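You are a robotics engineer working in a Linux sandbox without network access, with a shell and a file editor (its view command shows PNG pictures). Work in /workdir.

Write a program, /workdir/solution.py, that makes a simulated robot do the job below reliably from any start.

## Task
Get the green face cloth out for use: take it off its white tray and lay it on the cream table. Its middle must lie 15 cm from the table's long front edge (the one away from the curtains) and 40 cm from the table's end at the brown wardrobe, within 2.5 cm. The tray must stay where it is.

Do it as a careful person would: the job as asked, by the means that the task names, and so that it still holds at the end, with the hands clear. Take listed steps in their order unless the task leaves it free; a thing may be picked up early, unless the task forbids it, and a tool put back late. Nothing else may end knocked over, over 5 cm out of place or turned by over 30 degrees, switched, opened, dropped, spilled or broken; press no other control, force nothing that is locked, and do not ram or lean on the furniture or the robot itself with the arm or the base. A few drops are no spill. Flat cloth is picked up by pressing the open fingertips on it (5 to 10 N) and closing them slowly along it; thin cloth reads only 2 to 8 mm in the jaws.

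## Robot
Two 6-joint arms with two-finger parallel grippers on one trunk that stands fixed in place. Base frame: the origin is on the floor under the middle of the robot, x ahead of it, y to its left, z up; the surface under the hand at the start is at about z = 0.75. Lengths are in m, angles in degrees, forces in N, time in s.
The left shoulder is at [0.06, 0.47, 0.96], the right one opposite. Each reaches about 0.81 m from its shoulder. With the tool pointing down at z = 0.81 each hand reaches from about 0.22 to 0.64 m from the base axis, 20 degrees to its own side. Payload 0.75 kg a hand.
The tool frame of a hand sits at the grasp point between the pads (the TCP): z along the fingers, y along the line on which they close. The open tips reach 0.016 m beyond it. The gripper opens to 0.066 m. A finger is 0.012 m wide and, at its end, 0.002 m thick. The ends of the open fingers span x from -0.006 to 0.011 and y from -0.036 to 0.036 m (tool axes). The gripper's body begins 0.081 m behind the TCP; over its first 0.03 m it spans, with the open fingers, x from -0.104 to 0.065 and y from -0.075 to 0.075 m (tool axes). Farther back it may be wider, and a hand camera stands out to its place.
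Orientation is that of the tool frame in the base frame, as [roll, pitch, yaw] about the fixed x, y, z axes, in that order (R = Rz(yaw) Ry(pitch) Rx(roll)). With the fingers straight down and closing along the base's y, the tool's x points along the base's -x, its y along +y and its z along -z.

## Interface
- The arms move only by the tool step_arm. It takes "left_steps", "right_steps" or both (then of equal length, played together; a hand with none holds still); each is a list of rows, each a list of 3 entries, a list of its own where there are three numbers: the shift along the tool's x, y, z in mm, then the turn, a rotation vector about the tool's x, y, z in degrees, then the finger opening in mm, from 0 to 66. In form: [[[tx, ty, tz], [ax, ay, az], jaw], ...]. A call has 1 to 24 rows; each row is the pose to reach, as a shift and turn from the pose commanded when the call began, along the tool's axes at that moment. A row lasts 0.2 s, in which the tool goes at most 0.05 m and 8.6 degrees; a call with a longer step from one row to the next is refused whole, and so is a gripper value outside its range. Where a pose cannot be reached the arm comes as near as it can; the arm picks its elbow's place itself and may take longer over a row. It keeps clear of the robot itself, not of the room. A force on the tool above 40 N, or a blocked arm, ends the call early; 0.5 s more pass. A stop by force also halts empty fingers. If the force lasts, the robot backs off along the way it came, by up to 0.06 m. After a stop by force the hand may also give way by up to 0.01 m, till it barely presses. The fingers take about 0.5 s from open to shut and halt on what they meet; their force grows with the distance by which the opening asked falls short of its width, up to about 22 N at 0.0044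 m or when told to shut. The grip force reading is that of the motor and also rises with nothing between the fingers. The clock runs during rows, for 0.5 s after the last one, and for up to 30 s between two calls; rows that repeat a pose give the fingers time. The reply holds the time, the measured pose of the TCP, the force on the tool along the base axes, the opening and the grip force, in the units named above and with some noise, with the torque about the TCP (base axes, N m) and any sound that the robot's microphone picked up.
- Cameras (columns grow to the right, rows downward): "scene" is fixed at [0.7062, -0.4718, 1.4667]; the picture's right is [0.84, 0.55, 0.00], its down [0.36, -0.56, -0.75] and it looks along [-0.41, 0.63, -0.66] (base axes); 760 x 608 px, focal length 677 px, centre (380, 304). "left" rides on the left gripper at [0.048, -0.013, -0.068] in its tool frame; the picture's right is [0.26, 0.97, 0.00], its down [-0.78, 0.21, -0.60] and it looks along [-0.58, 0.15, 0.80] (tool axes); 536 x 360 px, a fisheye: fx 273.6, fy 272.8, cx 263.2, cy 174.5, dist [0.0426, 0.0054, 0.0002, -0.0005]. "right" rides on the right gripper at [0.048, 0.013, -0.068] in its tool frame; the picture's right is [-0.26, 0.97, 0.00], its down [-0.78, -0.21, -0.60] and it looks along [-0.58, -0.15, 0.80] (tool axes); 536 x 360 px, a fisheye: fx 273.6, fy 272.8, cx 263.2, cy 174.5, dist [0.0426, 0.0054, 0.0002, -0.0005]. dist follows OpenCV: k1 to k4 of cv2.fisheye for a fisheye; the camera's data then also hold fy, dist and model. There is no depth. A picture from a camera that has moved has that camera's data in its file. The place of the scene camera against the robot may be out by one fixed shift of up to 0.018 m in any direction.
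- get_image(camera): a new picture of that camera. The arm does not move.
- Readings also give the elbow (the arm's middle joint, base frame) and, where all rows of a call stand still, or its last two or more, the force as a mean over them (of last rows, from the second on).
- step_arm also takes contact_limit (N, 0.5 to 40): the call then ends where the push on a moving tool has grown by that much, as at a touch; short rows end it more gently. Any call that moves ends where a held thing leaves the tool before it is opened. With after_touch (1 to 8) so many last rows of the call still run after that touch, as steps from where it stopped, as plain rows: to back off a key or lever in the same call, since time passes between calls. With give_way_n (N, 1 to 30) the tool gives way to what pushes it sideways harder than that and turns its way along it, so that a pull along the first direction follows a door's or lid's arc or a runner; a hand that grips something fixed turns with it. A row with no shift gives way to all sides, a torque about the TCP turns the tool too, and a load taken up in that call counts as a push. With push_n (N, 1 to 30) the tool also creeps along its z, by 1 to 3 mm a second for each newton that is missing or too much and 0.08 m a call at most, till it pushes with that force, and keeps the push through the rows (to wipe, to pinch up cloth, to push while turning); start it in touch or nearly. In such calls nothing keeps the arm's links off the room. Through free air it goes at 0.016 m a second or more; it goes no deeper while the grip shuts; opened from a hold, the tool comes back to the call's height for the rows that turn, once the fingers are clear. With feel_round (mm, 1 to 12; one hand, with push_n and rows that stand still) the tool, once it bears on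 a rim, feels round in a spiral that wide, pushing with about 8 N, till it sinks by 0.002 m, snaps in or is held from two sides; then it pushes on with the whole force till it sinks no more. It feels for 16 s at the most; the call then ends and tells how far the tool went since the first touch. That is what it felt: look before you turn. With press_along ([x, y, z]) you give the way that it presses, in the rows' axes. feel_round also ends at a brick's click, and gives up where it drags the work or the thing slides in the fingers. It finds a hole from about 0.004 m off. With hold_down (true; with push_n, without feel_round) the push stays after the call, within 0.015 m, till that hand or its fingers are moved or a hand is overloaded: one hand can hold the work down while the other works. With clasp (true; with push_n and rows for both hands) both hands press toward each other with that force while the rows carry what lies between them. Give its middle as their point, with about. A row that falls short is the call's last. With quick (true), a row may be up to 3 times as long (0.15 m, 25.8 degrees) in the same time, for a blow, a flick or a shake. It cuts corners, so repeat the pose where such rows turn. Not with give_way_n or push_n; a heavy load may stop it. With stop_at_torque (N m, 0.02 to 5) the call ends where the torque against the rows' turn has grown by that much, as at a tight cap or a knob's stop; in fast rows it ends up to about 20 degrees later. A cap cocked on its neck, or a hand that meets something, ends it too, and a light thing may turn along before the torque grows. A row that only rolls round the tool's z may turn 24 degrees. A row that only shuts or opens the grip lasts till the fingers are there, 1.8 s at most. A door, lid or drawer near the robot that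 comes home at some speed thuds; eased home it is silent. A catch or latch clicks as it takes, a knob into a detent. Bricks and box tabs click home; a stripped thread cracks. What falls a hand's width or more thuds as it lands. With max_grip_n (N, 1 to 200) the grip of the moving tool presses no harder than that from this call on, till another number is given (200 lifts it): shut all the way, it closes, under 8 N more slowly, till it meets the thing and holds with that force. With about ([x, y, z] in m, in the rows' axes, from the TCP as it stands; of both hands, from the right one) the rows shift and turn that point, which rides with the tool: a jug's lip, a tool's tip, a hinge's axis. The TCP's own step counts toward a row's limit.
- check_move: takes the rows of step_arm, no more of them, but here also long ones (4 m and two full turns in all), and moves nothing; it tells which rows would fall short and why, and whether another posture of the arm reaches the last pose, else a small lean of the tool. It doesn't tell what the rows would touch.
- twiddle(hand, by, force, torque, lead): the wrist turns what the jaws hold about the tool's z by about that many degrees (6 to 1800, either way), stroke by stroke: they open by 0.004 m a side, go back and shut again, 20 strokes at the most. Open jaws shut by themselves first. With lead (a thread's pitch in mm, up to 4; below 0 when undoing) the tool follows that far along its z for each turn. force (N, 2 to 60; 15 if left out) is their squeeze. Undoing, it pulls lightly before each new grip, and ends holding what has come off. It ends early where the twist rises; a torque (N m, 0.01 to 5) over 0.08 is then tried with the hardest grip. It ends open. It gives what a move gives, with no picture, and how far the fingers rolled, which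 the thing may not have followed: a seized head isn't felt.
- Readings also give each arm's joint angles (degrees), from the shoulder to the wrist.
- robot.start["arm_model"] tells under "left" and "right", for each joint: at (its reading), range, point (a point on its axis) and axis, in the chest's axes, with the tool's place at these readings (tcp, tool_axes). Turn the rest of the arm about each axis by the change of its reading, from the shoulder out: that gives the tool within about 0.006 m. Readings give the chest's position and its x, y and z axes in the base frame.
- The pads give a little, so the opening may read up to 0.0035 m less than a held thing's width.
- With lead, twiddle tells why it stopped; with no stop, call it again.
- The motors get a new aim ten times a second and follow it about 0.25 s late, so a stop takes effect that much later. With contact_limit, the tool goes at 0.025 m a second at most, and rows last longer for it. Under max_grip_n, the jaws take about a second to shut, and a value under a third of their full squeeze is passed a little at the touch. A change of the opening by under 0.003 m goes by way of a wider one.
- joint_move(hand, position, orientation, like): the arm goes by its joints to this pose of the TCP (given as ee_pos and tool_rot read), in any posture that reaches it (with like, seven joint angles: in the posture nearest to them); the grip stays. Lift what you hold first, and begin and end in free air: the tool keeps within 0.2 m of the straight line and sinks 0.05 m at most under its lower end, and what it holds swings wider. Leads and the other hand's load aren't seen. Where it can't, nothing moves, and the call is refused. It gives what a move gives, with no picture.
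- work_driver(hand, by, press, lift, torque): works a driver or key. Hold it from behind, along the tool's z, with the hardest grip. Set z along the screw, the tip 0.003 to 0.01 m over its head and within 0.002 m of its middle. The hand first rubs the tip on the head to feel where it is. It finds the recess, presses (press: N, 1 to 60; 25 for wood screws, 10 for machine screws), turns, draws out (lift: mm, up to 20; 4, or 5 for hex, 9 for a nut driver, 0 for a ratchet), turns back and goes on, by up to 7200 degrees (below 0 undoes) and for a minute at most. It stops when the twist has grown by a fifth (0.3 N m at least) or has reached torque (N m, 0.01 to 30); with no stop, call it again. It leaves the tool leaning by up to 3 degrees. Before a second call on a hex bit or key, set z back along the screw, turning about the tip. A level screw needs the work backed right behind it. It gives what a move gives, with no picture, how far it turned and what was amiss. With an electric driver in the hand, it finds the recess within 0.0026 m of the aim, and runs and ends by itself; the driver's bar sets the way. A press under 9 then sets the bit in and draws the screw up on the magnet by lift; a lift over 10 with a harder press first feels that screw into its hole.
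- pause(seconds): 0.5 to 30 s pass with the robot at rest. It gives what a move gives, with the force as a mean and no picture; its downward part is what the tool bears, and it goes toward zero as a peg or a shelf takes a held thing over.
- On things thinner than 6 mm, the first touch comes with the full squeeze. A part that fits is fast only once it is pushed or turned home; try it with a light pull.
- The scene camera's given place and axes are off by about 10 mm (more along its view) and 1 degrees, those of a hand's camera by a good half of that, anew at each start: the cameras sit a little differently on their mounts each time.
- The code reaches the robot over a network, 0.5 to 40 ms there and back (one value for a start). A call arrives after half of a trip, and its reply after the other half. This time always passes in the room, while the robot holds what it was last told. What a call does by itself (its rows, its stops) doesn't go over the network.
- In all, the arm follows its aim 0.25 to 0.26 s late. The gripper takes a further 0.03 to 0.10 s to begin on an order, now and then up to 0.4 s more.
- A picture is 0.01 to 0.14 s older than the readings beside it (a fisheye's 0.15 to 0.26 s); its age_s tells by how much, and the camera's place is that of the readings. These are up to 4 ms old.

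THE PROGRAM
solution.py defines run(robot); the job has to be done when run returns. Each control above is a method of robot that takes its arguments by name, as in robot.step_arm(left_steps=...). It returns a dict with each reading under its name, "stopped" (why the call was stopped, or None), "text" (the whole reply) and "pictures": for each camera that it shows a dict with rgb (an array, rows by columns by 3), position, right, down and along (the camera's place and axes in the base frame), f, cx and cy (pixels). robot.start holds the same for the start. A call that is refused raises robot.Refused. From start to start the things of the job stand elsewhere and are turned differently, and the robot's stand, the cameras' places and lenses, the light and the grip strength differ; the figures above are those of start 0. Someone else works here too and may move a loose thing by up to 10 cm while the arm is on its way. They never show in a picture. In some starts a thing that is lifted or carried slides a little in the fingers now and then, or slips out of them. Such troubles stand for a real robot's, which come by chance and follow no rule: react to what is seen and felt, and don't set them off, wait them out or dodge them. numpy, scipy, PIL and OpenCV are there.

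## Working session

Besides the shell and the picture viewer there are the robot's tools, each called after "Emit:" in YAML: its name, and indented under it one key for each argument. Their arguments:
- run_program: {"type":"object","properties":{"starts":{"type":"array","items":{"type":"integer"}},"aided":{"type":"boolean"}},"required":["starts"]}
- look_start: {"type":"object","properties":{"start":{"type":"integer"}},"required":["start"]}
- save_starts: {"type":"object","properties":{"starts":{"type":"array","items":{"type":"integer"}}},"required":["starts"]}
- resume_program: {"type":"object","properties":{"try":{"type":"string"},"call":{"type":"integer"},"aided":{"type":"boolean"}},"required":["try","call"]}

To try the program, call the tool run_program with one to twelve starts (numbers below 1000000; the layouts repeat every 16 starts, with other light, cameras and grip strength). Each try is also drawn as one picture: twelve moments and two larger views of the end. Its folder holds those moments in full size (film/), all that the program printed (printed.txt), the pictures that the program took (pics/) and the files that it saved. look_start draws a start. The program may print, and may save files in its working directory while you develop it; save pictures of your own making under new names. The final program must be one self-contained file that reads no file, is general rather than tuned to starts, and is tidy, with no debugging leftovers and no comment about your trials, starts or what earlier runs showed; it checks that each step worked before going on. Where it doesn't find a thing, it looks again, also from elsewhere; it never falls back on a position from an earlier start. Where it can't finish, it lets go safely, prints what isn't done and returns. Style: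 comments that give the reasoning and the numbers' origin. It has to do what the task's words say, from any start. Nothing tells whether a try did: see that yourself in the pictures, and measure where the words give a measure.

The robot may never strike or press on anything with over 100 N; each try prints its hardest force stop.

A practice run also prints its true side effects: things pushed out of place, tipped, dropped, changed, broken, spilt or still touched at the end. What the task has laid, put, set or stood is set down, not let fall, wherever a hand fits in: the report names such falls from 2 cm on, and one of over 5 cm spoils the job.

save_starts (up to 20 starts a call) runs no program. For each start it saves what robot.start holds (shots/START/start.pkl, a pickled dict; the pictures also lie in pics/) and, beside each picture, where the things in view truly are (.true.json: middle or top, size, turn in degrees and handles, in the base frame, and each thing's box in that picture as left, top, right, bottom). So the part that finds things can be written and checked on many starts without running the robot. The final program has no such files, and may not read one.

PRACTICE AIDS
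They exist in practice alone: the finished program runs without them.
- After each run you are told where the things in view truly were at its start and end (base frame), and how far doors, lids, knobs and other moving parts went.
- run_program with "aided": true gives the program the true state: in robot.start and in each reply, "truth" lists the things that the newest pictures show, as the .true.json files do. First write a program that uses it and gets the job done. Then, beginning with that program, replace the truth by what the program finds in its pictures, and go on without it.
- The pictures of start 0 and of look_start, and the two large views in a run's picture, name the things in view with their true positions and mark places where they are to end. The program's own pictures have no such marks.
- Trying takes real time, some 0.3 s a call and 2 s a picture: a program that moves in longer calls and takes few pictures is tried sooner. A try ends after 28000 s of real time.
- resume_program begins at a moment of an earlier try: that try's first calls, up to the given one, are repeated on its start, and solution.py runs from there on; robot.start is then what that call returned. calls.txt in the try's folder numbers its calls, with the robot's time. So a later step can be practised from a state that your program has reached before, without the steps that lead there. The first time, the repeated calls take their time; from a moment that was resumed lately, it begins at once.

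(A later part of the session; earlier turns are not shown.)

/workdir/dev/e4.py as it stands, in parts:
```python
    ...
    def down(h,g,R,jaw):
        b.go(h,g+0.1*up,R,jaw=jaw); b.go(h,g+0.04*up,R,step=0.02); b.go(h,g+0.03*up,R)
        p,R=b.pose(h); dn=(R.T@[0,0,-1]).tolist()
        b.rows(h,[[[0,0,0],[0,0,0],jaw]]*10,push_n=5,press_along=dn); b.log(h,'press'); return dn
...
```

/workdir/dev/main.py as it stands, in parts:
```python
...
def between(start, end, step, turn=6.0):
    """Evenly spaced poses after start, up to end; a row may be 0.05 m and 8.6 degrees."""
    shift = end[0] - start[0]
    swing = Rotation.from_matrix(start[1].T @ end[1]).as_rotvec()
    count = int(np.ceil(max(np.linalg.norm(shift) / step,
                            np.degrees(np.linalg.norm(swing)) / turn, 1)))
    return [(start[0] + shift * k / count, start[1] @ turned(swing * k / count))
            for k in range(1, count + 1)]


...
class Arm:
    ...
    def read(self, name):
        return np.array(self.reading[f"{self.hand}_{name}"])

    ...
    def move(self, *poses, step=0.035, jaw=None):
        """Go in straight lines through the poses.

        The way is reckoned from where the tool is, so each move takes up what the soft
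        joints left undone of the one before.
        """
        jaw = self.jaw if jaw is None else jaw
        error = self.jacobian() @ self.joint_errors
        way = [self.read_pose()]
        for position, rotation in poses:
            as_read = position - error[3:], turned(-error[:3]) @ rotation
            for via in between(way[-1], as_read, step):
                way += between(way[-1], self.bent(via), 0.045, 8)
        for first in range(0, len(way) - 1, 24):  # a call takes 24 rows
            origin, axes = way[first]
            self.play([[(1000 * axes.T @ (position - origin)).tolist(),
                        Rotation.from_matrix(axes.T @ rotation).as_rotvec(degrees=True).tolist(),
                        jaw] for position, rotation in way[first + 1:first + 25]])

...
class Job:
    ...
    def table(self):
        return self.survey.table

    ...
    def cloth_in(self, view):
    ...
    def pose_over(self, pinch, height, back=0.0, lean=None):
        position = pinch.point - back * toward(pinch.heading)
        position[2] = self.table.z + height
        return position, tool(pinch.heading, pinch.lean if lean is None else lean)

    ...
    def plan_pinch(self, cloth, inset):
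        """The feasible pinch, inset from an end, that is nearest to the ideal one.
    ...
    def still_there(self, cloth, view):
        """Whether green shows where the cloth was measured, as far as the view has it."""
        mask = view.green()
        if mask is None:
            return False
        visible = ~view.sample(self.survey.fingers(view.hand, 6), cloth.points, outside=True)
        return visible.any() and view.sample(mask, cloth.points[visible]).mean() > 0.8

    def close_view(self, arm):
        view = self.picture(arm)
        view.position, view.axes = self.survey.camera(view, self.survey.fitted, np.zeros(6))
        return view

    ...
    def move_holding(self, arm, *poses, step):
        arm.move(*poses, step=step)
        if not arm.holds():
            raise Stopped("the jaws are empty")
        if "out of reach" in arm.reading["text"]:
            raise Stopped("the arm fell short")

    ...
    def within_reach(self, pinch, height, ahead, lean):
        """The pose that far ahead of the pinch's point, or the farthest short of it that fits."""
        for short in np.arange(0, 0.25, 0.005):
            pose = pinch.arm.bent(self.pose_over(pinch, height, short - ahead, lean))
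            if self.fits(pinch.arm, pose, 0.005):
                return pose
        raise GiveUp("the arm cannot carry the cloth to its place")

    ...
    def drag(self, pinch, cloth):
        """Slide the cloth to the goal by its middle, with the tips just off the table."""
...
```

Emit:
run_program:
  starts: [12,13,11]
  aided: true

```text
start 12: the program ran to its end; ended at 126 s after 82 calls; force stops 0; side effects: none; picture: runs/017_start12/film.png
truly, at the start (base frame, m): face cloth middle [0.674, 0.142, 0.764]; table front strip top [0.32, -0.416, 0.75], turned -90.0 degrees; kettle lid middle [0.741, -0.153, 0.925], turned -13.0 degrees; white tray middle [0.676, 0.129, 0.758], turned -88.0 degrees; steel kettle middle [0.766, -0.158, 0.852], turned -13.0 degrees; right wardrobe door middle [0.444, 0.49, 1.231], turned to 0.0 degrees (shut 0.0, open 86.0); kettle base middle [0.739, -0.152, 0.761], turned -13.0 degrees; kettle switch middle [0.83, -0.173, 0.943], turned to 0.0 degrees (shut 0.0, open 14.0)
truly, at the end (base frame, m): face cloth middle [0.347, -0.152, 0.758]; table front strip top [0.32, -0.416, 0.75], turned -90.0 degrees
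truly, parts that move: right wardrobe door turns from 0 (shut) to 86 (open) degrees: 0 at the start, 0 to 0 on the way, 0 at the end; kettle switch turns from 0 (shut) to 14 (open) degrees: 0 at the start, 0 to 0 on the way, 0 at the end
The cloth's middle is 48.2 cm from the front edge and 10.9 cm from the end; it covers 304 cm2.
The cloth's middle is 14.5 cm from the front edge and 38.9 cm from the end; it covers 296 cm2.
The cloth's middle is 15.4 cm from the front edge and 40.1 cm from the end; it covers 293 cm2.
Done: the cloth lies 0.4 cm from its place, the hands are clear.

start 13: the program ran to its end; ended at 157 s after 100 calls; force stops 0; side effects: none; picture: runs/017_start13/film.png
truly, at the start (base frame, m): face cloth middle [0.674, 0.142, 0.764]; table front strip top [0.32, -0.416, 0.75], turned -90.0 degrees; white tray middle [0.676, 0.129, 0.758], turned -88.0 degrees; kettle lid middle [0.741, -0.153, 0.925], turned -13.0 degrees; steel kettle middle [0.766, -0.158, 0.852], turned -13.0 degrees; kettle base middle [0.739, -0.152, 0.761], turned -13.0 degrees; right wardrobe door middle [0.444, 0.49, 1.231], turned to 0.0 degrees (shut 0.0, open 86.0)
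truly, at the end (base frame, m): face cloth middle [0.345, -0.154, 0.758]; table front strip top [0.32, -0.416, 0.75], turned -90.0 degrees
truly, parts that move: right wardrobe door turns from 0 (shut) to 86 (open) degrees: 0 at the start, 0 to 0 on the way, 0 at the end; kettle switch turns from 0 (shut) to 14 (open) degrees: 0 at the start, 0 to 0 on the way, 0 at the end
The cloth's middle is 47.9 cm from the front edge and 10.9 cm from the end; it covers 296 cm2.
The cloth's middle is 14.4 cm from the front edge and 39.4 cm from the end; it covers 301 cm2.
The cloth's middle is 15.1 cm from the front edge and 40.5 cm from the end; it covers 297 cm2.
The cloth's middle is 15.2 cm from the front edge and 40.2 cm from the end; it covers 297 cm2.
Done: the cloth lies 0.3 cm from its place, the hands are clear.

start 11: the program ran to its end; ended at 139 s after 101 calls; force stops 0; side effects: none; picture: runs/017_start11/film.png
truly, at the start (base frame, m): face cloth middle [0.674, 0.192, 0.764]; table front strip top [0.32, -0.366, 0.75], turned -90.0 degrees; kettle lid middle [0.741, -0.103, 0.925], turned -13.0 degrees; white tray middle [0.676, 0.179, 0.758], turned -88.0 degrees; bottle cap middle [0.724, -0.302, 0.955], turned 162.0 degrees; steel kettle middle [0.766, -0.108, 0.852], turned -13.0 degrees; water bottle middle [0.724, -0.302, 0.854], turned 162.0 degrees; kettle base middle [0.739, -0.102, 0.761], turned -13.0 degrees; kettle switch middle [0.83, -0.123, 0.943], turned to 0.0 degrees (shut 0.0, open 14.0)
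truly, at the end (base frame, m): face cloth middle [0.338, -0.104, 0.757]; table front strip top [0.32, -0.366, 0.75], turned -90.0 degrees; mug middle [0.515, -0.6, 0.797], turned -125.0 degrees
truly, parts that move: kettle switch turns from 0 (shut) to 14 (open) degrees: 0 at the start, 0 to 0 on the way, 0 at the end; right wardrobe door turns from 0 (shut) to 86 (open) degrees: 0 at the start, 0 to 0 on the way, 0 at the end
The cloth's middle is 48.0 cm from the front edge and 10.8 cm from the end; it covers 304 cm2.
The cloth's middle is 14.2 cm from the front edge and 39.7 cm from the end; it covers 317 cm2.
The cloth's middle is 14.8 cm from the front edge and 40.6 cm from the end; it covers 312 cm2.
The cloth's middle is 14.7 cm from the front edge and 40.5 cm from the end; it covers 316 cm2.
Done: the cloth lies 0.5 cm from its place, the hands are clear.
```

```bash
cd /workdir/dev; sed -n 1,66p main.py; echo ...; sed -n '/^# -* the job/,$p' main.py
```

```text
"""Take the green face cloth off its tray and lay it at its place on the table.

1. A hand camera surveys the table's corner from several sides. That gives the two edges
   from which the place is measured, and the errors of the arm's own readings.
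2. The hand pinches the cloth's near end through all its layers, lifts it clear of the
   tray and lays it out, far end first, so that it lies flat and stays folded.
3. The camera measures where the cloth lies. A small miss is put right by a short drag;
   a cloth that has slipped out is looked for and laid again.

Lengths are in m and angles in degrees, in the base frame; jaw openings are in mm.
A pose is a pair: the TCP's position and the tool's rotation matrix.
"""
from collections import namedtuple
from contextlib import suppress
from itertools import product

import cv2
import numpy as np
from scipy.optimize import least_squares
from scipy.spatial.transform import Rotation

# The task's measures.
FROM_FRONT, FROM_END, TOLERANCE = 0.15, 0.40, 0.025
# A larger miss is corrected; the rest of the tolerance is left for errors of measuring.
GOOD_ENOUGH = 0.01
LONGEST_DRAG = 0.08  # a third of the cloth's length; dragged farther it would swing round
# One lay does the job; the rest are for slips, a cloth that was moved, and corrections.
MOST_SHIFTS, MOST_UNFOLDINGS = 12, 4

TABLE_Z = 0.75      # the surface under the hands, as the robot's description gives it
EDGE_BAND = 0.005   # the brown band along the front edge, outside the cream top
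CLOTH_Z = 0.009     # height of the folded cloth's outline: three layers of about 3 mm
ON_TRAY_Z = 0.018   # the same on the tray, where its side lies on the 17 mm rim
GRID = 0.003        # spacing of the points that stand for the cloth, far under the tolerance
UP, LEVEL = np.array([0.0, 0.0, 1.0]), np.array([1.0, 1.0, 0.0])

OPEN = 66           # the gripper's full opening
# Pinches as (opening, press in N), within the 5 to 10 N that the task names for cloth.
# 56 mm keeps both tips inside the rims of the 13 cm tray. The second is tried when the first
# catches too little. The light one takes only the upper half of a cloth that is doubled over.
FIRM_PINCHES, LIGHT_PINCHES = [(56, 6), (56, 9)], [(46, 5), (56, 5)]
ALL_LAYERS = 0.008  # one thin layer reads up to 8 mm in the jaws, the three together more
INSET = 0.035       # pinch this far from the end: clear of the tray's rim, with cloth to spare
# A wrist that straightens spins the forearm round to its joint's end. The joints are soft
# and misread by up to 6 degrees, so the wrist is kept bent by well over twice that.
LEAST_BEND = 15
# Corners of the gripper's body in tool axes, from the robot's description.
BODY = np.array(list(product((-0.104, 0.065), (-0.075, 0.075), (-0.111, -0.081))))

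# Poses as (x, y, z, heading, lean). Parked hands are high and out of each other's way.
PARK = {"left": (0.24, 0.20, 1.08, -60, 0), "right": (0.26, -0.42, 1.10, 70, 0)}
# First looks for the corner: drawn back from the furniture, the camera nearly straight down.
FIRST_LOOKS = [(0.27, 0.15, 1.02, 0, -22), (0.26, 0.18, 1.08, -45, -18),
               (0.28, 0.05, 1.04, 45, -10), (0.24, 0.24, 1.08, 0, -20)]
# Survey poses as (from the front edge, from the end, height, heading, lean). Low views fix
# where the edges are; high ones and different headings tell the joints' errors apart.
SURVEY = {"left": [(0.11, 0.20, 0.27, 60, -5), (0.11, 0.19, 0.13, 70, -5),
                   (0.09, 0.12, 0.13, 0, -25), (0.08, 0.09, 0.11, -45, -25),
                   (0.11, 0.15, 0.29, -50, -10), (0.09, 0.13, 0.29, -80, -10)],
          "right": [(0.14, 0.52, 0.33, 110, -10), (0.11, 0.42, 0.31, 100, -5),
                    (0.12, 0.42, 0.16, 100, -5), (0.14, 0.47, 0.31, 60, -10)]}


class Stopped(Exception):
    """The robot ended a move early: by force, blocked, or because the cloth left the jaws."""

...
# ------------------------------------------------------------------------------ the job

Pinch = namedtuple("Pinch", "arm point heading lean")


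class Job:
    def __init__(self, robot):
        self.robot = robot
        self.arms = {hand: Arm(robot, hand) for hand in ("left", "right")}
        # The hands begin over the table, so the spot under them shows its top.
        hands = np.mean([arm.read("ee_pos") for arm in self.arms.values()], axis=0)
        self.bare_spot = hands * LEVEL + TABLE_Z * UP
        self.survey = Survey(self.arms, self.bare_spot)
        self.survey.views += [HandView(robot.start["pictures"][hand], arm, self.bare_spot)
                              for hand, arm in self.arms.items()]
        self.active, self.surveyed = self.arms["right"], set()
        self.flat = None        # the cloth as first seen, on its tray
        self.held_along = None  # the hand's heading when it last let go of the cloth
        self.harder = False     # whether a pinch has caught too little

    @property
    def table(self):
        return self.survey.table

    @property
    def goal(self):
        return self.table.point(FROM_FRONT, FROM_END, CLOTH_Z)

    # ---- getting about

    def fits(self, arm, pose, spare=0.02):
        """Whether the arm reaches the pose with that much to spare from the wardrobe.

        Seen from above, the links lie on the line from shoulder to wrist; they are about
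        8 cm wide.
        """
        links = np.linspace(arm.shoulder, arm.wrist(pose), 40)
        return (arm.reaches(pose)
                and self.survey.room_at_wardrobe(links) > 0.04 + spare
                and self.survey.room_at_wardrobe(pose[0] + BODY @ pose[1].T) > spare)

    def rise(self, arm, height=0.12):
        """Lift the hand to that height over the table.

        The joints' friction swallows the first centimetres, so it goes straight up at first,
        lest the tips wipe the cloth along; then a little back, where there is always reach.
        """
        position, rotation = arm.pose()
        climb = TABLE_Z + height - position[2]
        if climb > 0.01:
            straight = min(climb, 0.09)
            back = 0.25 * (climb - straight) * unit((arm.shoulder - position) * LEVEL)
            arm.move((position + straight * UP, rotation), (position + climb * UP + back, rotation),
                     step=0.02)

    def travel(self, arm, pose):
        """Go to a pose in free air, by way of the open table if the wardrobe is in between."""
        way = between(arm.pose(), pose, 0.03)[:-1]
        if self.survey.wardrobe is None or all(self.fits(arm, via, 0.005) for via in way):
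            arm.move(pose)
        else:
            arm.move((self.table.point(0.13, 0.17, 0.25), tool(-20, 10)), pose)

    def use(self, arm):
        """Make this the working arm: park the other, and survey with it if it is new."""
        if arm is not self.active:
            *position, heading, lean = PARK[self.active.hand]
            self.rise(self.active, 0.25)
            self.travel(self.active, (np.array(position), tool(heading, lean)))
            self.active = arm
        if arm.hand not in self.surveyed:
            self.surveyed.add(arm.hand)
            self.survey_with(arm)

    # ---- looking

    def picture(self, arm):
        arm.work_jaws([arm.jaw])  # a picture is up to 0.26 s old: let the arm come to rest
        picture = self.robot.get_image(camera=arm.hand)["pictures"][arm.hand]
        return HandView(picture, arm, self.bare_spot)

    def look_from(self, arm, position, heading, lean):
        self.travel(arm, (np.array(position), tool(heading, lean)))
        self.survey.views.append(self.picture(arm))
        return self.survey.views[-1]

    def survey_with(self, arm):
        if self.table is None:
            for *position, heading, lean in FIRST_LOOKS:
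                self.look_from(arm, position, heading, lean)
                if self.survey.solve() and self.survey.find_wardrobe() is not None:
                    break
            else:
                raise GiveUp("the table's corner at the wardrobe was not found")
        for raised in (0.0, 0.03):  # a second round, from higher up, if the first shows too little
            for from_front, from_end, height, heading, lean in SURVEY[arm.hand]:
                position = self.table.point(from_front, from_end, height + raised)
                if self.fits(arm, (position, tool(heading + self.table.yaw, lean))):
                    self.look_from(arm, position, heading + self.table.yaw, lean)
            if self.survey.solve() >= 4:
                self.survey.find_wardrobe()
                return
        raise GiveUp("the table's edges could not be measured")

    def cloth_in(self, view):
        mask = view.green()
        if mask is None:
            return None
        place = np.median(view.on_level(np.argwhere(mask)[:, ::-1], self.table.z), axis=0)
        on_tray = not self.flat or np.linalg.norm(place - self.flat.middle) < self.flat.length / 2
        points = view.cover(mask, self.table.z + (ON_TRAY_Z if on_tray else CLOTH_Z))
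        # Neither a speck under 20 cm2 nor a patch far beyond the arms is the cloth.
        if len(points) * GRID ** 2 < 0.002 or np.linalg.norm(place) > 1.5:
            return None
        fingers = self.survey.fingers(view.hand, 3) if isinstance(view, HandView) else False
        return Cloth(points, on_tray, view.shows_whole(mask, fingers))

    def look_at(self, spot, aside=0):
        """Look down on the spot from where a whole cloth shows between the fingers.

        The camera looks 36 degrees ahead of the fingers; the spot is put near that line.
        """
        arms = sorted(self.arms.values(), key=lambda arm: arm is not self.active)
        for arm, back, turn in product(arms, (0.25, 0.32), (0, -15, 15, -30, 30, -45, 45)):
            heading = heading_of(spot - arm.shoulder) + aside + turn
            position = spot - back * toward(heading) + 0.26 * UP
            lean = np.degrees(np.arctan2(back - 0.25, 0.45))
            if self.fits(arm, (position, tool(heading, lean)), 0.03):
                self.use(arm)
                self.rise(arm)
                view = self.look_from(arm, position, heading, lean)
                self.survey.solve()
                return self.cloth_in(view)
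        return None

    def places_to_look(self, guess):
        """Where the cloth is thought to be, where the scene camera has it, then all over."""
        if guess is not None:
            yield guess
        seen = self.cloth_in(View(self.robot.get_image(camera="scene")["pictures"]["scene"]))
        if seen:
            yield seen.middle
        for from_end, from_front in product((0.15, 0.40, 0.65), (0.45, 0.2)):
            yield self.table.point(from_front, from_end)

    def find_cloth(self, guess):
        for spot in self.places_to_look(guess):
            cloth = self.look_at(spot)
            for aside in (0, -25, 25):  # partly hidden: look at it squarely, then from the sides
                if cloth and not cloth.whole:
                    cloth = self.look_at(cloth.middle, aside) or cloth
            if cloth:
                return cloth
        raise GiveUp("the cloth was not found")

    # ---- pinching

    def pose_over(self, pinch, height, back=0.0, lean=None):
        position = pinch.point - back * toward(pinch.heading)
        position[2] = self.table.z + height
        return position, tool(pinch.heading, pinch.lean if lean is None else lean)

    def watching_pose(self, pinch, cloth):
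        """On the way in, where the camera still has the cloth's near end in its picture."""
        nearest = ((pinch.point - cloth.points) @ toward(pinch.heading)).max()
        return self.pose_over(pinch, 0.14, nearest + 0.05, 25)

    def spread(self, cloth):
        return cloth.area > 0.75 * self.flat.area  # doubled over it covers little more than half

    def ends(self, cloth):
        """Directions from an end of the cloth inward, each with the cost of choosing it."""
        if self.spread(cloth) or self.held_along is None:
            return [(cloth.axis, 0), (-cloth.axis, 0)]
        # Fallen from the hand, it doubles over with its free ends toward the hand.
        return [(side, 12 * (1 - side @ self.held_along)) for side in cloth.sides()]

    def plan_pinch(self, cloth, inset):
        """The feasible pinch, inset from an end, that is nearest to the ideal one.

        Ideally the jaws close across the cloth's middle line and the fingers lean by 33
        degrees toward its far end, which draws the wrist back within reach and away from
        the wardrobe. Beyond 47 degrees the gripper's body would come down to the table.
        """
        options = []
        for arm, (axis, cost), lean, turn, aside, spare in product(
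                self.arms.values(), self.ends(cloth), (33, 20, 40, 47, 5),
                (0, -12, 12, -25, 25, -45, 45), (0.0, -0.015, 0.015, -0.03, 0.03), (0.02, 0.008)):
            # One step from the ideal costs about 1; changing arms means parking and surveying.
            cost += (abs(lean - 33) / 10 + abs(turn) / 12 + abs(aside) / 0.012 + 3 * (spare < 0.02)
                     + 2 * (arm is not self.active) + 2 * (arm.hand not in self.surveyed)
                     + 3 * (1 - axis @ unit(cloth.middle - arm.shoulder)))
            options.append((cost, arm, axis, lean, turn, aside, spare))
        for _, arm, axis, lean, turn, aside, spare in sorted(options, key=lambda o: o[0]):
            point = cloth.section(axis, inset) + aside * np.cross(UP, axis)
            if cloth.on_tray:
                # The cloth's side toward the wardrobe hides the tray's rim. A fingertip
                # there would push the tray, so keep a little toward the open table.
                point = point + 0.01 * self.table.along
            pinch = Pinch(arm, point, heading_of(axis) + turn, lean)
            # Turned by over 120 degrees from the arm, the wrist's roll would near its end.
            if (toward(pinch.heading) @ unit(point - arm.shoulder) > -0.5
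                    and self.fits(arm, self.pose_over(pinch, 0.025), spare)
                    and self.fits(arm, self.watching_pose(pinch, cloth), spare)):
                return pinch
        raise GiveUp("the cloth lies where no hand can pinch it")

    def still_there(self, cloth, view):
        """Whether green shows where the cloth was measured, as far as the view has it."""
        mask = view.green()
        if mask is None:
            return False
        visible = ~view.sample(self.survey.fingers(view.hand, 6), cloth.points, outside=True)
        return visible.any() and view.sample(mask, cloth.points[visible]).mean() > 0.8

    def close_view(self, arm):
        view = self.picture(arm)
        view.position, view.axes = self.survey.camera(view, self.survey.fitted, np.zeros(6))
        return view

    def take_hold(self, cloth, inset, pinches):
        """Pinch the cloth; returns the pinch and the cloth as last seen, or None for the pinch."""
        pinch = self.plan_pinch(cloth, inset)
        arm = pinch.arm
        self.use(arm)
        self.rise(arm)
        self.travel(arm, self.watching_pose(pinch, cloth))
        # Someone may have moved the cloth meanwhile: aim by the newest picture.
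        seen = self.cloth_in(self.close_view(arm))
        if seen is None or np.linalg.norm(seen.middle - cloth.middle) > 0.03:
            return None, seen or cloth
        if seen.whole:
            cloth, pinch = seen, self.plan_pinch(seen, inset)
            if pinch.arm is not arm:
                return None, cloth
        arm.move(self.pose_over(pinch, 0.085, 0.015))
        if not self.still_there(cloth, self.close_view(arm)):
            return None, cloth
        opening, press = pinches[self.harder]
        # The tips reach 16 mm beyond the TCP: stop over the cloth and feel the rest.
        arm.move(self.pose_over(pinch, 0.055, 0.004), step=0.01, jaw=opening)
        arm.work_jaws([opening] * 14, press)
        pinch = pinch._replace(point=arm.pose()[0])
        arm.work_jaws([*range(opening - 5, 0, -5), 0, 0, 0], press)  # slowly: 5 mm a row
        if arm.read("finger_gap") < ALL_LAYERS and not self.harder:
            self.harder = True  # a top layer lifted alone would undo the cloth's folds
            return None, cloth
        return (pinch if arm.holds() else None), cloth

    def let_go(self, arm):
        """Lower what the hand holds to the table, open slowly and draw the hand away."""
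        position = arm.pose()[0]
        if arm.holds() and position[2] > self.table.z + 0.05:
            # Drawing back on the way down lays the cloth out rather than in a heap.
            back = min(0.5 * (position[2] - self.table.z), self.table.measure(position)[0] - 0.05)
            here = Pinch(arm, position, arm.heading(), 33)
            with suppress(Stopped):  # it slipped out, or rests on something: open all the same
                arm.move(self.pose_over(here, 0.04, back), step=0.015)
        if arm.jaw < OPEN:
            arm.work_jaws([25, 40, 56])  # by steps, so that the ridge unrolls and does not spring
            self.rise(arm)
            arm.work_jaws([OPEN])

    def move_holding(self, arm, *poses, step):
        arm.move(*poses, step=step)
        if not arm.holds():
            raise Stopped("the jaws are empty")
        if "out of reach" in arm.reading["text"]:
            raise Stopped("the arm fell short")

    # ---- moving the cloth

    def within_reach(self, pinch, height, ahead, lean):
        """The pose that far ahead of the pinch's point, or the farthest short of it that fits."""
        for short in np.arange(0, 0.25, 0.005):
            pose = pinch.arm.bent(self.pose_over(pinch, height, short - ahead, lean))
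            if self.fits(pinch.arm, pose, 0.005):
                return pose
        raise GiveUp("the arm cannot carry the cloth to its place")

    def lay(self, pinch, cloth, length):
        """Lift the cloth by its end until it hangs free, and lay it out at the goal."""
        arm, tail = pinch.arm, length - INSET
        # The cloth's middle as seen from the pinch, ahead and to the left.
        aside = (cloth.middle - pinch.point) @ toward(pinch.heading + 90)
        ahead = length / 2 - INSET
        # Laid at 24 degrees to the front edge, the cloth points away from the arm's
        # shoulder, which saves reach, and keeps 4 cm from that edge.
        heading = self.table.yaw + (-66 if arm.hand == "left" else 66)
        end = Pinch(arm, self.goal - ahead * toward(heading) - aside * toward(heading + 90),
                    heading, 33)
        hanging = tail + 0.015  # the far end then clears the tray's rim
        self.move_holding(arm, self.pose_over(pinch, 0.11), step=0.015)
        self.move_holding(arm, self.within_reach(pinch, hanging, 0.0, 45), step=0.02)
        # With the fingers nearly level the arm reaches far enough out to set the far end
        # down first. The hand then sinks backward, a little farther than the cloth is
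        # long, which draws it straight.
        self.move_holding(arm, self.within_reach(end, hanging - 0.02, 0.72 * tail, 63), step=0.03)
        self.move_holding(arm, self.within_reach(end, 0.78 * tail, 0.72 * tail, 63),
                          self.within_reach(end, 0.56 * tail, 0.56 * tail, 55),
                          self.within_reach(end, 0.37 * tail, 0.30 * tail, 45), step=0.015)
        self.move_holding(arm, self.within_reach(end, 0.03, 0.0, 33), step=0.015)

    def drag(self, pinch, cloth):
        """Slide the cloth to the goal by its middle, with the tips just off the table."""
        arm = pinch.arm
        end = pinch._replace(point=pinch.point + self.goal - cloth.middle)
        height = arm.pose()[0][2] - self.table.z
        # The press leaves the soft arm's aim some 3 cm too low; the first move takes that up.
        self.move_holding(arm, self.pose_over(pinch, height + 0.03), step=0.01)
        self.move_holding(arm, self.pose_over(pinch, height + 0.015), step=0.01)
        self.move_holding(arm, self.within_reach(end, height + 0.015, 0.0, end.lean), step=0.006)
        self.move_holding(arm, self.within_reach(end, height + 0.006, 0.0, end.lean), step=0.006)

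    def shift(self, cloth, unfold):
        """Bring the cloth to the goal; returns where to look for it, and whether it was held.

        Hanging from an end, a doubled cloth falls open. Without unfold it goes as it is.
        """
        nudge = self.spread(cloth) and self.miss(cloth) < LONGEST_DRAG
        pinch = None
        try:
            pinch, cloth = self.take_hold(cloth, cloth.length / 2 if nudge else INSET,
                                          LIGHT_PINCHES if unfold else FIRM_PINCHES)
            if pinch and nudge:
                self.drag(pinch, cloth)
            elif pinch:
                whole = unfold or self.spread(cloth)
                self.lay(pinch, cloth, self.flat.length if whole
                         else np.ptp(cloth.points @ toward(pinch.heading)))
            guess = self.goal if pinch else cloth.middle
        except Stopped as reason:
            print(f"A move ended early: {reason}.")
            guess = self.active.pose()[0] * LEVEL + self.table.z * UP
        if pinch:
            self.held_along = toward(self.active.heading())
        self.let_go(self.active)
        return guess, pinch is not None

    def miss(self, cloth):
        return np.linalg.norm((cloth.middle - self.goal) * LEVEL)

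    def do(self):
        """Survey, then shift and measure until the cloth lies right; returns it as last seen."""
        self.use(self.arms["left"])
        seen = [cloth for cloth in map(self.cloth_in, self.survey.views) if cloth]
        cloth = self.find_cloth(max(seen, key=lambda c: c.area).middle if seen else None)
        self.flat, unfoldings = cloth, 0
        for _ in range(MOST_SHIFTS):
            unfold = not self.spread(cloth) and unfoldings < MOST_UNFOLDINGS
            if self.miss(cloth) < GOOD_ENOUGH and not unfold:
                break
            guess, held = self.shift(cloth, unfold)
            unfoldings += unfold and held
            cloth = self.find_cloth(guess)
            from_front, from_end = self.table.measure(cloth.middle)
            print(f"The cloth's middle is {100 * from_front:.1f} cm from the front edge and "
                  f"{100 * from_end:.1f} cm from the end; it covers {1e4 * cloth.area:.0f} cm2.")
        if self.miss(cloth) > TOLERANCE:
            raise GiveUp(f"the cloth lies {100 * self.miss(cloth):.1f} cm from its place")
        if not self.spread(cloth):
            raise GiveUp("the cloth lies at its place, but could not be spread flat")
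        return cloth


def run(robot):
    job = Job(robot)
    try:
        miss = job.miss(job.do())
        print(f"Done: the cloth lies {100 * miss:.1f} cm from its place, the hands are clear.")
    except (GiveUp, Stopped, robot.Refused) as reason:
        print(f"Not done: {reason}.")
        try:
            job.let_go(job.active)
            job.rise(job.active)
        except (Stopped, robot.Refused) as reason:
            print(f"The hand could not be drawn clear: {reason}.")
```

```bash
cd /workdir/dev; python3 - <<'E'
s=open('main.py').read()
def rep(a,b,new):
    global s
    i=s.index(a); j=s.index(b,i); s=s[:i]+new+s[j:]
def sub(a,b):
    global s
    assert s.count(a)==1,(a,s.count(a)); s=s.replace(a,b)
rep('        """Pinch the cloth; returns the pinch and','        pinch = self.plan_pinch(cloth, inset)','''        """Pinch the cloth; returns the pinch (None if it failed) and the cloth as last seen."""
''')
rep("        # Someone may have moved the cloth meanwhile","        arm.move(self.pose_over(pinch, 0.085, 0.015))","""        # Someone may have moved the cloth meanwhile. Within 3 cm the aim follows the newest
        # picture; beyond that the whole approach has to be planned anew.
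        seen = self.cloth_in(self.close_view(arm))
        if seen is None or np.linalg.norm(seen.middle - cloth.middle) > 0.03:
            return None, seen or cloth
        if seen.whole and (newer := self.plan_pinch(seen, inset)).arm is arm:
            cloth, pinch = seen, newer
""")
rep("        # With the fingers nearly level","        self.move_holding(arm, self.within_reach(end, hanging - 0.02","""        # Leaning far, the fingers reach out enough to set the far end down first. The stiff
        # cloth stands out ahead of them and touches at about 0.8 of its hanging length. From
        # there the hand goes back about as much as it sinks, which lays the cloth out straight.
""")
sub("""    def drag(self, pinch, cloth):
        \"\"\"Slide the cloth to the goal by its middle, with the tips just off the table.\"\"\"""","""    def drag(self, pinch, cloth):
        \"\"\"Slide the cloth to the goal by its middle, raised just enough to free the tips.\"\"\"""")
sub("# First looks for the corner: drawn back from the furniture, the camera nearly straight down.","# First looks for the corner: a little nearer the trunk than the hands begin, where the air is\n# free, with the camera nearly straight down.")
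sub('''    def still_there(self, cloth, view):
        """Whether green shows where the cloth was measured, as far as the view has it."""
''','''    def still_there(self, cloth, view):
        """Whether green shows where the cloth was measured, as far as the view has it.

        A fifth may be amiss, since so near a view shifts the outline by some millimetres.
        """
''')
sub('''            for via in between(way[-1], as_read, step):
                way +=''','''            for via in between(way[-1], as_read, step):  # bending may lengthen a row: split it
                way +=''')
sub('''        """Evenly spaced poses''','''        """Evenly spaced poses''') if False else None
open('main.py','w').write(s)
E
awk 'length>100{print FILENAME":"FNR": "length}' main.py; cp main.py ../solution.py; cd ..; python3 -m py_compile solution.py && grep -nE "open\(|pickle|truth|start [0-9]" solution.py; md5sum solution.py
```

```text
e0010ce2be52ff398e5cba1e209f1508  solution.py
```

Emit:
run_program:
  starts: [4101,52313,77082,130011,260000,333337,415970,500003,612468,700006]

```text
start 4101: the program ran to its end; ended at 179 s after 123 calls; force stops 0; side effects: none; picture: runs/018_start4101/film.png
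truly, at the start (base frame, m): face cloth middle [0.674, 0.192, 0.764]; table front strip top [0.32, -0.366, 0.75], turned -90.0 degrees; white tray middle [0.676, 0.179, 0.758], turned -88.0 degrees; kettle lid middle [0.741, -0.103, 0.925], turned -13.0 degrees; right wardrobe door middle [0.444, 0.54, 1.231], turned to 0.0 degrees (shut 0.0, open 86.0); steel kettle middle [0.766, -0.108, 0.852], turned -13.0 degrees; kettle base middle [0.739, -0.102, 0.761], turned -13.0 degrees
truly, at the end (base frame, m): face cloth middle [0.336, -0.102, 0.758]; table front strip top [0.32, -0.366, 0.75], turned -90.0 degrees; mug middle [0.515, -0.6, 0.797], turned -125.0 degrees
truly, parts that move: right wardrobe door turns from 0 (shut) to 86 (open) degrees: 0 at the start, 0 to 0 on the way, 0 at the end; kettle switch turns from 0 (shut) to 14 (open) degrees: 0 at the start, 0 to 0 on the way, 0 at the end
The cloth's middle is 14.3 cm from the front edge and 40.8 cm from the end; it covers 332 cm2.
The cloth's middle is 13.9 cm from the front edge and 39.8 cm from the end; it covers 318 cm2.
The cloth's middle is 14.5 cm from the front edge and 41.0 cm from the end; it covers 322 cm2.
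The cloth's middle is 14.5 cm from the front edge and 41.2 cm from the end; it covers 318 cm2.
The cloth's middle is 14.8 cm from the front edge and 40.6 cm from the end; it covers 318 cm2.
Done: the cloth lies 0.6 cm from its place, the hands are clear.

start 52313: the program ran to its end; ended at 76 s after 46 calls; force stops 0; side effects: none; picture: runs/018_start52313/film.png
truly, at the start (base frame, m): face cloth middle [0.674, 0.193, 0.764]; table front strip top [0.32, -0.366, 0.75], turned -90.0 degrees; water bottle middle [0.615, -0.389, 0.854], turned 162.0 degrees; kettle lid middle [0.741, -0.103, 0.925], turned -13.0 degrees; steel kettle middle [0.766, -0.108, 0.852], turned -13.0 degrees; white tray middle [0.676, 0.179, 0.758], turned -87.0 degrees; kettle base middle [0.739, -0.102, 0.761], turned -13.0 degrees; right wardrobe door middle [0.444, 0.54, 1.231], turned to 0.0 degrees (shut 0.0, open 86.0); kettle switch middle [0.83, -0.123, 0.943], turned to 0.0 degrees (shut 0.0, open 14.0)
truly, at the end (base frame, m): face cloth middle [0.337, -0.094, 0.757]; table front strip top [0.32, -0.366, 0.75], turned -90.0 degrees; bottle cap middle [0.615, -0.389, 0.955], turned 162.0 degrees; mug middle [0.515, -0.6, 0.797], turned -125.0 degrees; water bottle middle [0.615, -0.389, 0.854], turned 162.0 degrees
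truly, parts that move: right wardrobe door turns from 0 (shut) to 86 (open) degrees: 0 at the start, 0 to 0 on the way, 0 at the end; kettle switch turns from 0 (shut) to 14 (open) degrees: 0 at the start, 0 to 0 on the way, 0 at the end
The cloth's middle is 14.5 cm from the front edge and 39.3 cm from the end; it covers 304 cm2.
Done: the cloth lies 0.8 cm from its place, the hands are clear.

start 77082: the program ran to its end; ended at 63 s after 45 calls; force stops 0; side effects: none; picture: runs/018_start77082/film.png
truly, at the start (base frame, m): face cloth middle [0.674, 0.192, 0.764]; table front strip top [0.32, -0.366, 0.75], turned -90.0 degrees; kettle lid middle [0.741, -0.103, 0.925], turned -13.0 degrees
truly, at the end (base frame, m): face cloth middle [0.333, -0.094, 0.757]; table front strip top [0.32, -0.366, 0.75], turned -90.0 degrees; mug middle [0.515, -0.6, 0.797], turned -125.0 degrees
truly, parts that move: right wardrobe door turns from 0 (shut) to 86 (open) degrees: 0 at the start, 0 to 0 on the way, 0 at the end; kettle switch turns from 0 (shut) to 14 (open) degrees: 0 at the start, 0 to 0 on the way, 0 at the end
The cloth's middle is 14.2 cm from the front edge and 39.4 cm from the end; it covers 310 cm2.
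Done: the cloth lies 1.0 cm from its place, the hands are clear.

start 130011: the program ran to its end; ended at 62 s after 45 calls; force stops 0; side effects: none; picture: runs/018_start130011/film.png
truly, at the start (base frame, m): face cloth middle [0.674, 0.192, 0.764]; table front strip top [0.32, -0.366, 0.75], turned -90.0 degrees; right wardrobe door middle [0.444, 0.54, 1.231], turned to 0.0 degrees (shut 0.0, open 86.0); white tray middle [0.676, 0.179, 0.758], turned -88.0 degrees; kettle lid middle [0.741, -0.103, 0.925], turned -13.0 degrees; bottle cap middle [0.724, -0.302, 0.955], turned 162.0 degrees
truly, at the end (base frame, m): face cloth middle [0.33, -0.094, 0.757]; table front strip top [0.32, -0.366, 0.75], turned -90.0 degrees; mug middle [0.515, -0.6, 0.797], turned -125.0 degrees
truly, parts that move: right wardrobe door turns from 0 (shut) to 86 (open) degrees: 0 at the start, 0 to 0 on the way, 0 at the end; kettle switch turns from 0 (shut) to 14 (open) degrees: 0 at the start, 0 to 0 on the way, 0 at the end
The cloth's middle is 14.1 cm from the front edge and 39.9 cm from the end; it covers 313 cm2.
Done: the cloth lies 0.9 cm from its place, the hands are clear.

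start 260000: the program ran to its end; ended at 94 s after 65 calls; force stops 0; side effects: none; picture: runs/018_start260000/film.png
truly, at the start (base frame, m): face cloth middle [0.674, 0.142, 0.764]; table front strip top [0.32, -0.416, 0.75], turned -90.0 degrees; right wardrobe door middle [0.444, 0.49, 1.231], turned to 0.0 degrees (shut 0.0, open 86.0); kettle lid middle [0.741, -0.153, 0.925], turned -13.0 degrees; white tray middle [0.676, 0.129, 0.758], turned -88.0 degrees
truly, at the end (base frame, m): face cloth middle [0.343, -0.152, 0.758]; table front strip top [0.32, -0.416, 0.75], turned -90.0 degrees
truly, parts that move: right wardrobe door turns from 0 (shut) to 86 (open) degrees: 0 at the start, 0 to 0 on the way, 0 at the end; kettle switch turns from 0 (shut) to 14 (open) degrees: 0 at the start, 0 to 0 on the way, 0 at the end
The cloth's middle is 14.7 cm from the front edge and 38.1 cm from the end; it covers 294 cm2.
The cloth's middle is 14.9 cm from the front edge and 39.6 cm from the end; it covers 294 cm2.
Done: the cloth lies 0.4 cm from its place, the hands are clear.

start 333337: the program ran to its end; ended at 151 s after 86 calls; force stops 0; side effects: none; picture: runs/018_start333337/film.png
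truly, at the start (base frame, m): face cloth middle [0.674, 0.193, 0.764]; table front strip top [0.32, -0.366, 0.75], turned -90.0 degrees; right wardrobe door middle [0.444, 0.54, 1.231], turned to 0.0 degrees (shut 0.0, open 86.0)
truly, at the end (base frame, m): face cloth middle [0.338, -0.103, 0.757]; table front strip top [0.32, -0.366, 0.75], turned -90.0 degrees; bottle cap middle [0.615, -0.389, 0.955], turned 162.0 degrees; mug middle [0.515, -0.6, 0.797], turned -125.0 degrees; water bottle middle [0.615, -0.389, 0.854], turned 162.0 degrees
truly, parts that move: right wardrobe door turns from 0 (shut) to 86 (open) degrees: 0 at the start, 0 to 0 on the way, 0 at the end; kettle switch turns from 0 (shut) to 14 (open) degrees: 0 at the start, 0 to 0 on the way, 0 at the end
The cloth's middle is 14.0 cm from the front edge and 39.4 cm from the end; it covers 308 cm2.
The cloth's middle is 14.2 cm from the front edge and 38.4 cm from the end; it covers 309 cm2.
The cloth's middle is 14.7 cm from the front edge and 40.3 cm from the end; it covers 309 cm2.
Done: the cloth lies 0.4 cm from its place, the hands are clear.

start 415970: the program ran to its end; ended at 61 s after 45 calls; force stops 0; side effects: none; picture: runs/018_start415970/film.png
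truly, at the start (base frame, m): face cloth middle [0.674, 0.142, 0.764]; table front strip top [0.32, -0.416, 0.75], turned -90.0 degrees; kettle lid middle [0.741, -0.153, 0.925], turned -13.0 degrees; right wardrobe door middle [0.444, 0.49, 1.231], turned to 0.0 degrees (shut 0.0, open 86.0); white tray middle [0.676, 0.129, 0.758], turned -88.0 degrees
truly, at the end (base frame, m): face cloth middle [0.334, -0.146, 0.758]; table front strip top [0.32, -0.416, 0.75], turned -90.0 degrees
truly, parts that move: right wardrobe door turns from 0 (shut) to 86 (open) degrees: 0 at the start, 0 to 0 on the way, 0 at the end; kettle switch turns from 0 (shut) to 14 (open) degrees: 0 at the start, 0 to 0 on the way, 0 at the end
The cloth's middle is 14.4 cm from the front edge and 39.7 cm from the end; it covers 309 cm2.
Done: the cloth lies 0.7 cm from its place, the hands are clear.

start 500003: the program ran to its end; ended at 93 s after 65 calls; force stops 0; side effects: none; picture: runs/018_start500003/film.png
truly, at the start (base frame, m): face cloth middle [0.674, 0.143, 0.764]; table front strip top [0.32, -0.416, 0.75], turned -90.0 degrees; white tray middle [0.676, 0.129, 0.758], turned -87.0 degrees; right wardrobe door middle [0.444, 0.49, 1.231], turned to 0.0 degrees (shut 0.0, open 86.0); kettle lid middle [0.741, -0.153, 0.925], turned -13.0 degrees
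truly, at the end (base frame, m): face cloth middle [0.343, -0.151, 0.757]; table front strip top [0.32, -0.416, 0.75], turned -90.0 degrees
truly, parts that move: right wardrobe door turns from 0 (shut) to 86 (open) degrees: 0 at the start, 0 to 0 on the way, 0 at the end; kettle switch turns from 0 (shut) to 14 (open) degrees: 0 at the start, 0 to 0 on the way, 0 at the end
The cloth's middle is 15.1 cm from the front edge and 38.9 cm from the end; it covers 303 cm2.
The cloth's middle is 15.2 cm from the front edge and 40.0 cm from the end; it covers 303 cm2.
Done: the cloth lies 0.2 cm from its place, the hands are clear.

start 612468: the program ran to its end; ended at 123 s after 86 calls; force stops 0; side effects: none; picture: runs/018_start612468/film.png
truly, at the start (base frame, m): face cloth middle [0.674, 0.142, 0.764]; table front strip top [0.32, -0.416, 0.75], turned -90.0 degrees; right wardrobe door middle [0.444, 0.49, 1.231], turned to 0.0 degrees (shut 0.0, open 86.0); white tray middle [0.676, 0.129, 0.758], turned -88.0 degrees
truly, at the end (base frame, m): face cloth middle [0.338, -0.154, 0.758]; table front strip top [0.32, -0.416, 0.75], turned -90.0 degrees
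truly, parts that move: right wardrobe door turns from 0 (shut) to 86 (open) degrees: 0 at the start, 0 to 0 on the way, 0 at the end; kettle switch turns from 0 (shut) to 14 (open) degrees: 0 at the start, 0 to 0 on the way, 0 at the end
The cloth's middle is 14.0 cm from the front edge and 39.5 cm from the end; it covers 304 cm2.
The cloth's middle is 14.1 cm from the front edge and 38.1 cm from the end; it covers 307 cm2.
The cloth's middle is 14.8 cm from the front edge and 40.4 cm from the end; it covers 305 cm2.
Done: the cloth lies 0.5 cm from its place, the hands are clear.

start 700006: the program ran to its end; ended at 89 s after 66 calls; force stops 0; side effects: none; picture: runs/018_start700006/film.png
truly, at the start (base frame, m): face cloth middle [0.674, 0.143, 0.764]; table front strip top [0.32, -0.416, 0.75], turned -90.0 degrees; white tray middle [0.676, 0.129, 0.758], turned -87.0 degrees; bottle cap middle [0.544, -0.439, 0.955], turned 162.0 degrees; right wardrobe door middle [0.444, 0.49, 1.231], turned to 0.0 degrees (shut 0.0, open 86.0); kettle lid middle [0.741, -0.153, 0.925], turned -13.0 degrees; water bottle middle [0.544, -0.439, 0.854], turned 162.0 degrees; steel kettle middle [0.766, -0.158, 0.852], turned -13.0 degrees
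truly, at the end (base frame, m): face cloth middle [0.347, -0.153, 0.758]; table front strip top [0.32, -0.416, 0.75], turned -90.0 degrees; bottle cap middle [0.544, -0.439, 0.955], turned 162.0 degrees; water bottle middle [0.544, -0.439, 0.854], turned 162.0 degrees
truly, parts that move: right wardrobe door turns from 0 (shut) to 86 (open) degrees: 0 at the start, 0 to 0 on the way, 0 at the end; kettle switch turns from 0 (shut) to 14 (open) degrees: 0 at the start, 0 to 0 on the way, 0 at the end
The cloth's middle is 14.6 cm from the front edge and 38.7 cm from the end; it covers 300 cm2.
The cloth's middle is 15.4 cm from the front edge and 40.1 cm from the end; it covers 297 cm2.
Done: the cloth lies 0.5 cm from its place, the hands are clear.
```

```bash
cd /workdir && md5sum solution.py dev/main.py && ls -d runs/018_start* && ls runs/018_start4101 runs/018_start4101/film && cat dev/mont.py && for d in runs/018_start*; do echo "== $d"; cat $d/printed.txt; done
```

```text
e0010ce2be52ff398e5cba1e209f1508  solution.py
e0010ce2be52ff398e5cba1e209f1508  dev/main.py
runs/018_start130011
runs/018_start260000
runs/018_start333337
runs/018_start4101
runs/018_start415970
runs/018_start500003
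runs/018_start52313
runs/018_start612468
runs/018_start700006
runs/018_start77082
runs/018_start4101:
calls.txt
film
film.png
pics
printed.txt
solution.py

runs/018_start4101/film:
00_0s.png
01_11s.png
02_29s.png
03_44s.png
04_57s.png
05_73s.png
06_85s.png
07_106s.png
08_124s.png
09_140s.png
10_168s.png
11_179s.png
import sys,glob
from PIL import Image,ImageDraw
out=sys.argv[1]; cols=int(sys.argv[2]); w=int(sys.argv[3]); files=sys.argv[4:]
ims=[Image.open(f).convert('RGB') for f in files]
ims=[im.resize((w,int(im.height*w/im.width)),Image.LANCZOS) for im in ims]
h=max(i.height for i in ims); rows=(len(ims)+cols-1)//cols
M=Image.new('RGB',(w*cols,h*rows))
for k,(im,f) in enumerate(zip(ims,files)):
    im=im.point(lambda v:int(255*(v/255)**0.8))
    ImageDraw.Draw(im).text((3,3),'/'.join(f.split('/')[-3:]),fill=(255,255,0))
    M.paste(im,((k%cols)*w,(k//cols)*h))
M.save(out)
== runs/018_start130011
The cloth's middle is 14.1 cm from the front edge and 39.9 cm from the end; it covers 313 cm2.
Done: the cloth lies 0.9 cm from its place, the hands are clear.
== runs/018_start260000
The cloth's middle is 14.7 cm from the front edge and 38.1 cm from the end; it covers 294 cm2.
The cloth's middle is 14.9 cm from the front edge and 39.6 cm from the end; it covers 294 cm2.
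Done: the cloth lies 0.4 cm from its place, the hands are clear.
== runs/018_start333337
The cloth's middle is 14.0 cm from the front edge and 39.4 cm from the end; it covers 308 cm2.
The cloth's middle is 14.2 cm from the front edge and 38.4 cm from the end; it covers 309 cm2.
The cloth's middle is 14.7 cm from the front edge and 40.3 cm from the end; it covers 309 cm2.
Done: the cloth lies 0.4 cm from its place, the hands are clear.
== runs/018_start4101
The cloth's middle is 14.3 cm from the front edge and 40.8 cm from the end; it covers 332 cm2.
The cloth's middle is 13.9 cm from the front edge and 39.8 cm from the end; it covers 318 cm2.
The cloth's middle is 14.5 cm from the front edge and 41.0 cm from the end; it covers 322 cm2.
The cloth's middle is 14.5 cm from the front edge and 41.2 cm from the end; it covers 318 cm2.
The cloth's middle is 14.8 cm from the front edge and 40.6 cm from the end; it covers 318 cm2.
Done: the cloth lies 0.6 cm from its place, the hands are clear.
== runs/018_start415970
The cloth's middle is 14.4 cm from the front edge and 39.7 cm from the end; it covers 309 cm2.
Done: the cloth lies 0.7 cm from its place, the hands are clear.
== runs/018_start500003
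The cloth's middle is 15.1 cm from the front edge and 38.9 cm from the end; it covers 303 cm2.
The cloth's middle is 15.2 cm from the front edge and 40.0 cm from the end; it covers 303 cm2.
Done: the cloth lies 0.2 cm from its place, the hands are clear.
== runs/018_start52313
The cloth's middle is 14.5 cm from the front edge and 39.3 cm from the end; it covers 304 cm2.
Done: the cloth lies 0.8 cm from its place, the hands are clear.
== runs/018_start612468
The cloth's middle is 14.0 cm from the front edge and 39.5 cm from the end; it covers 304 cm2.
The cloth's middle is 14.1 cm from the front edge and 38.1 cm from the end; it covers 307 cm2.
The cloth's middle is 14.8 cm from the front edge and 40.4 cm from the end; it covers 305 cm2.
Done: the cloth lies 0.5 cm from its place, the hands are clear.
== runs/018_start700006
The cloth's middle is 14.6 cm from the front edge and 38.7 cm from the end; it covers 300 cm2.
The cloth's middle is 15.4 cm from the front edge and 40.1 cm from the end; it covers 297 cm2.
Done: the cloth lies 0.5 cm from its place, the hands are clear.
== runs/018_start77082
The cloth's middle is 14.2 cm from the front edge and 39.4 cm from the end; it covers 310 cm2.
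Done: the cloth lies 1.0 cm from its place, the hands are clear.
```

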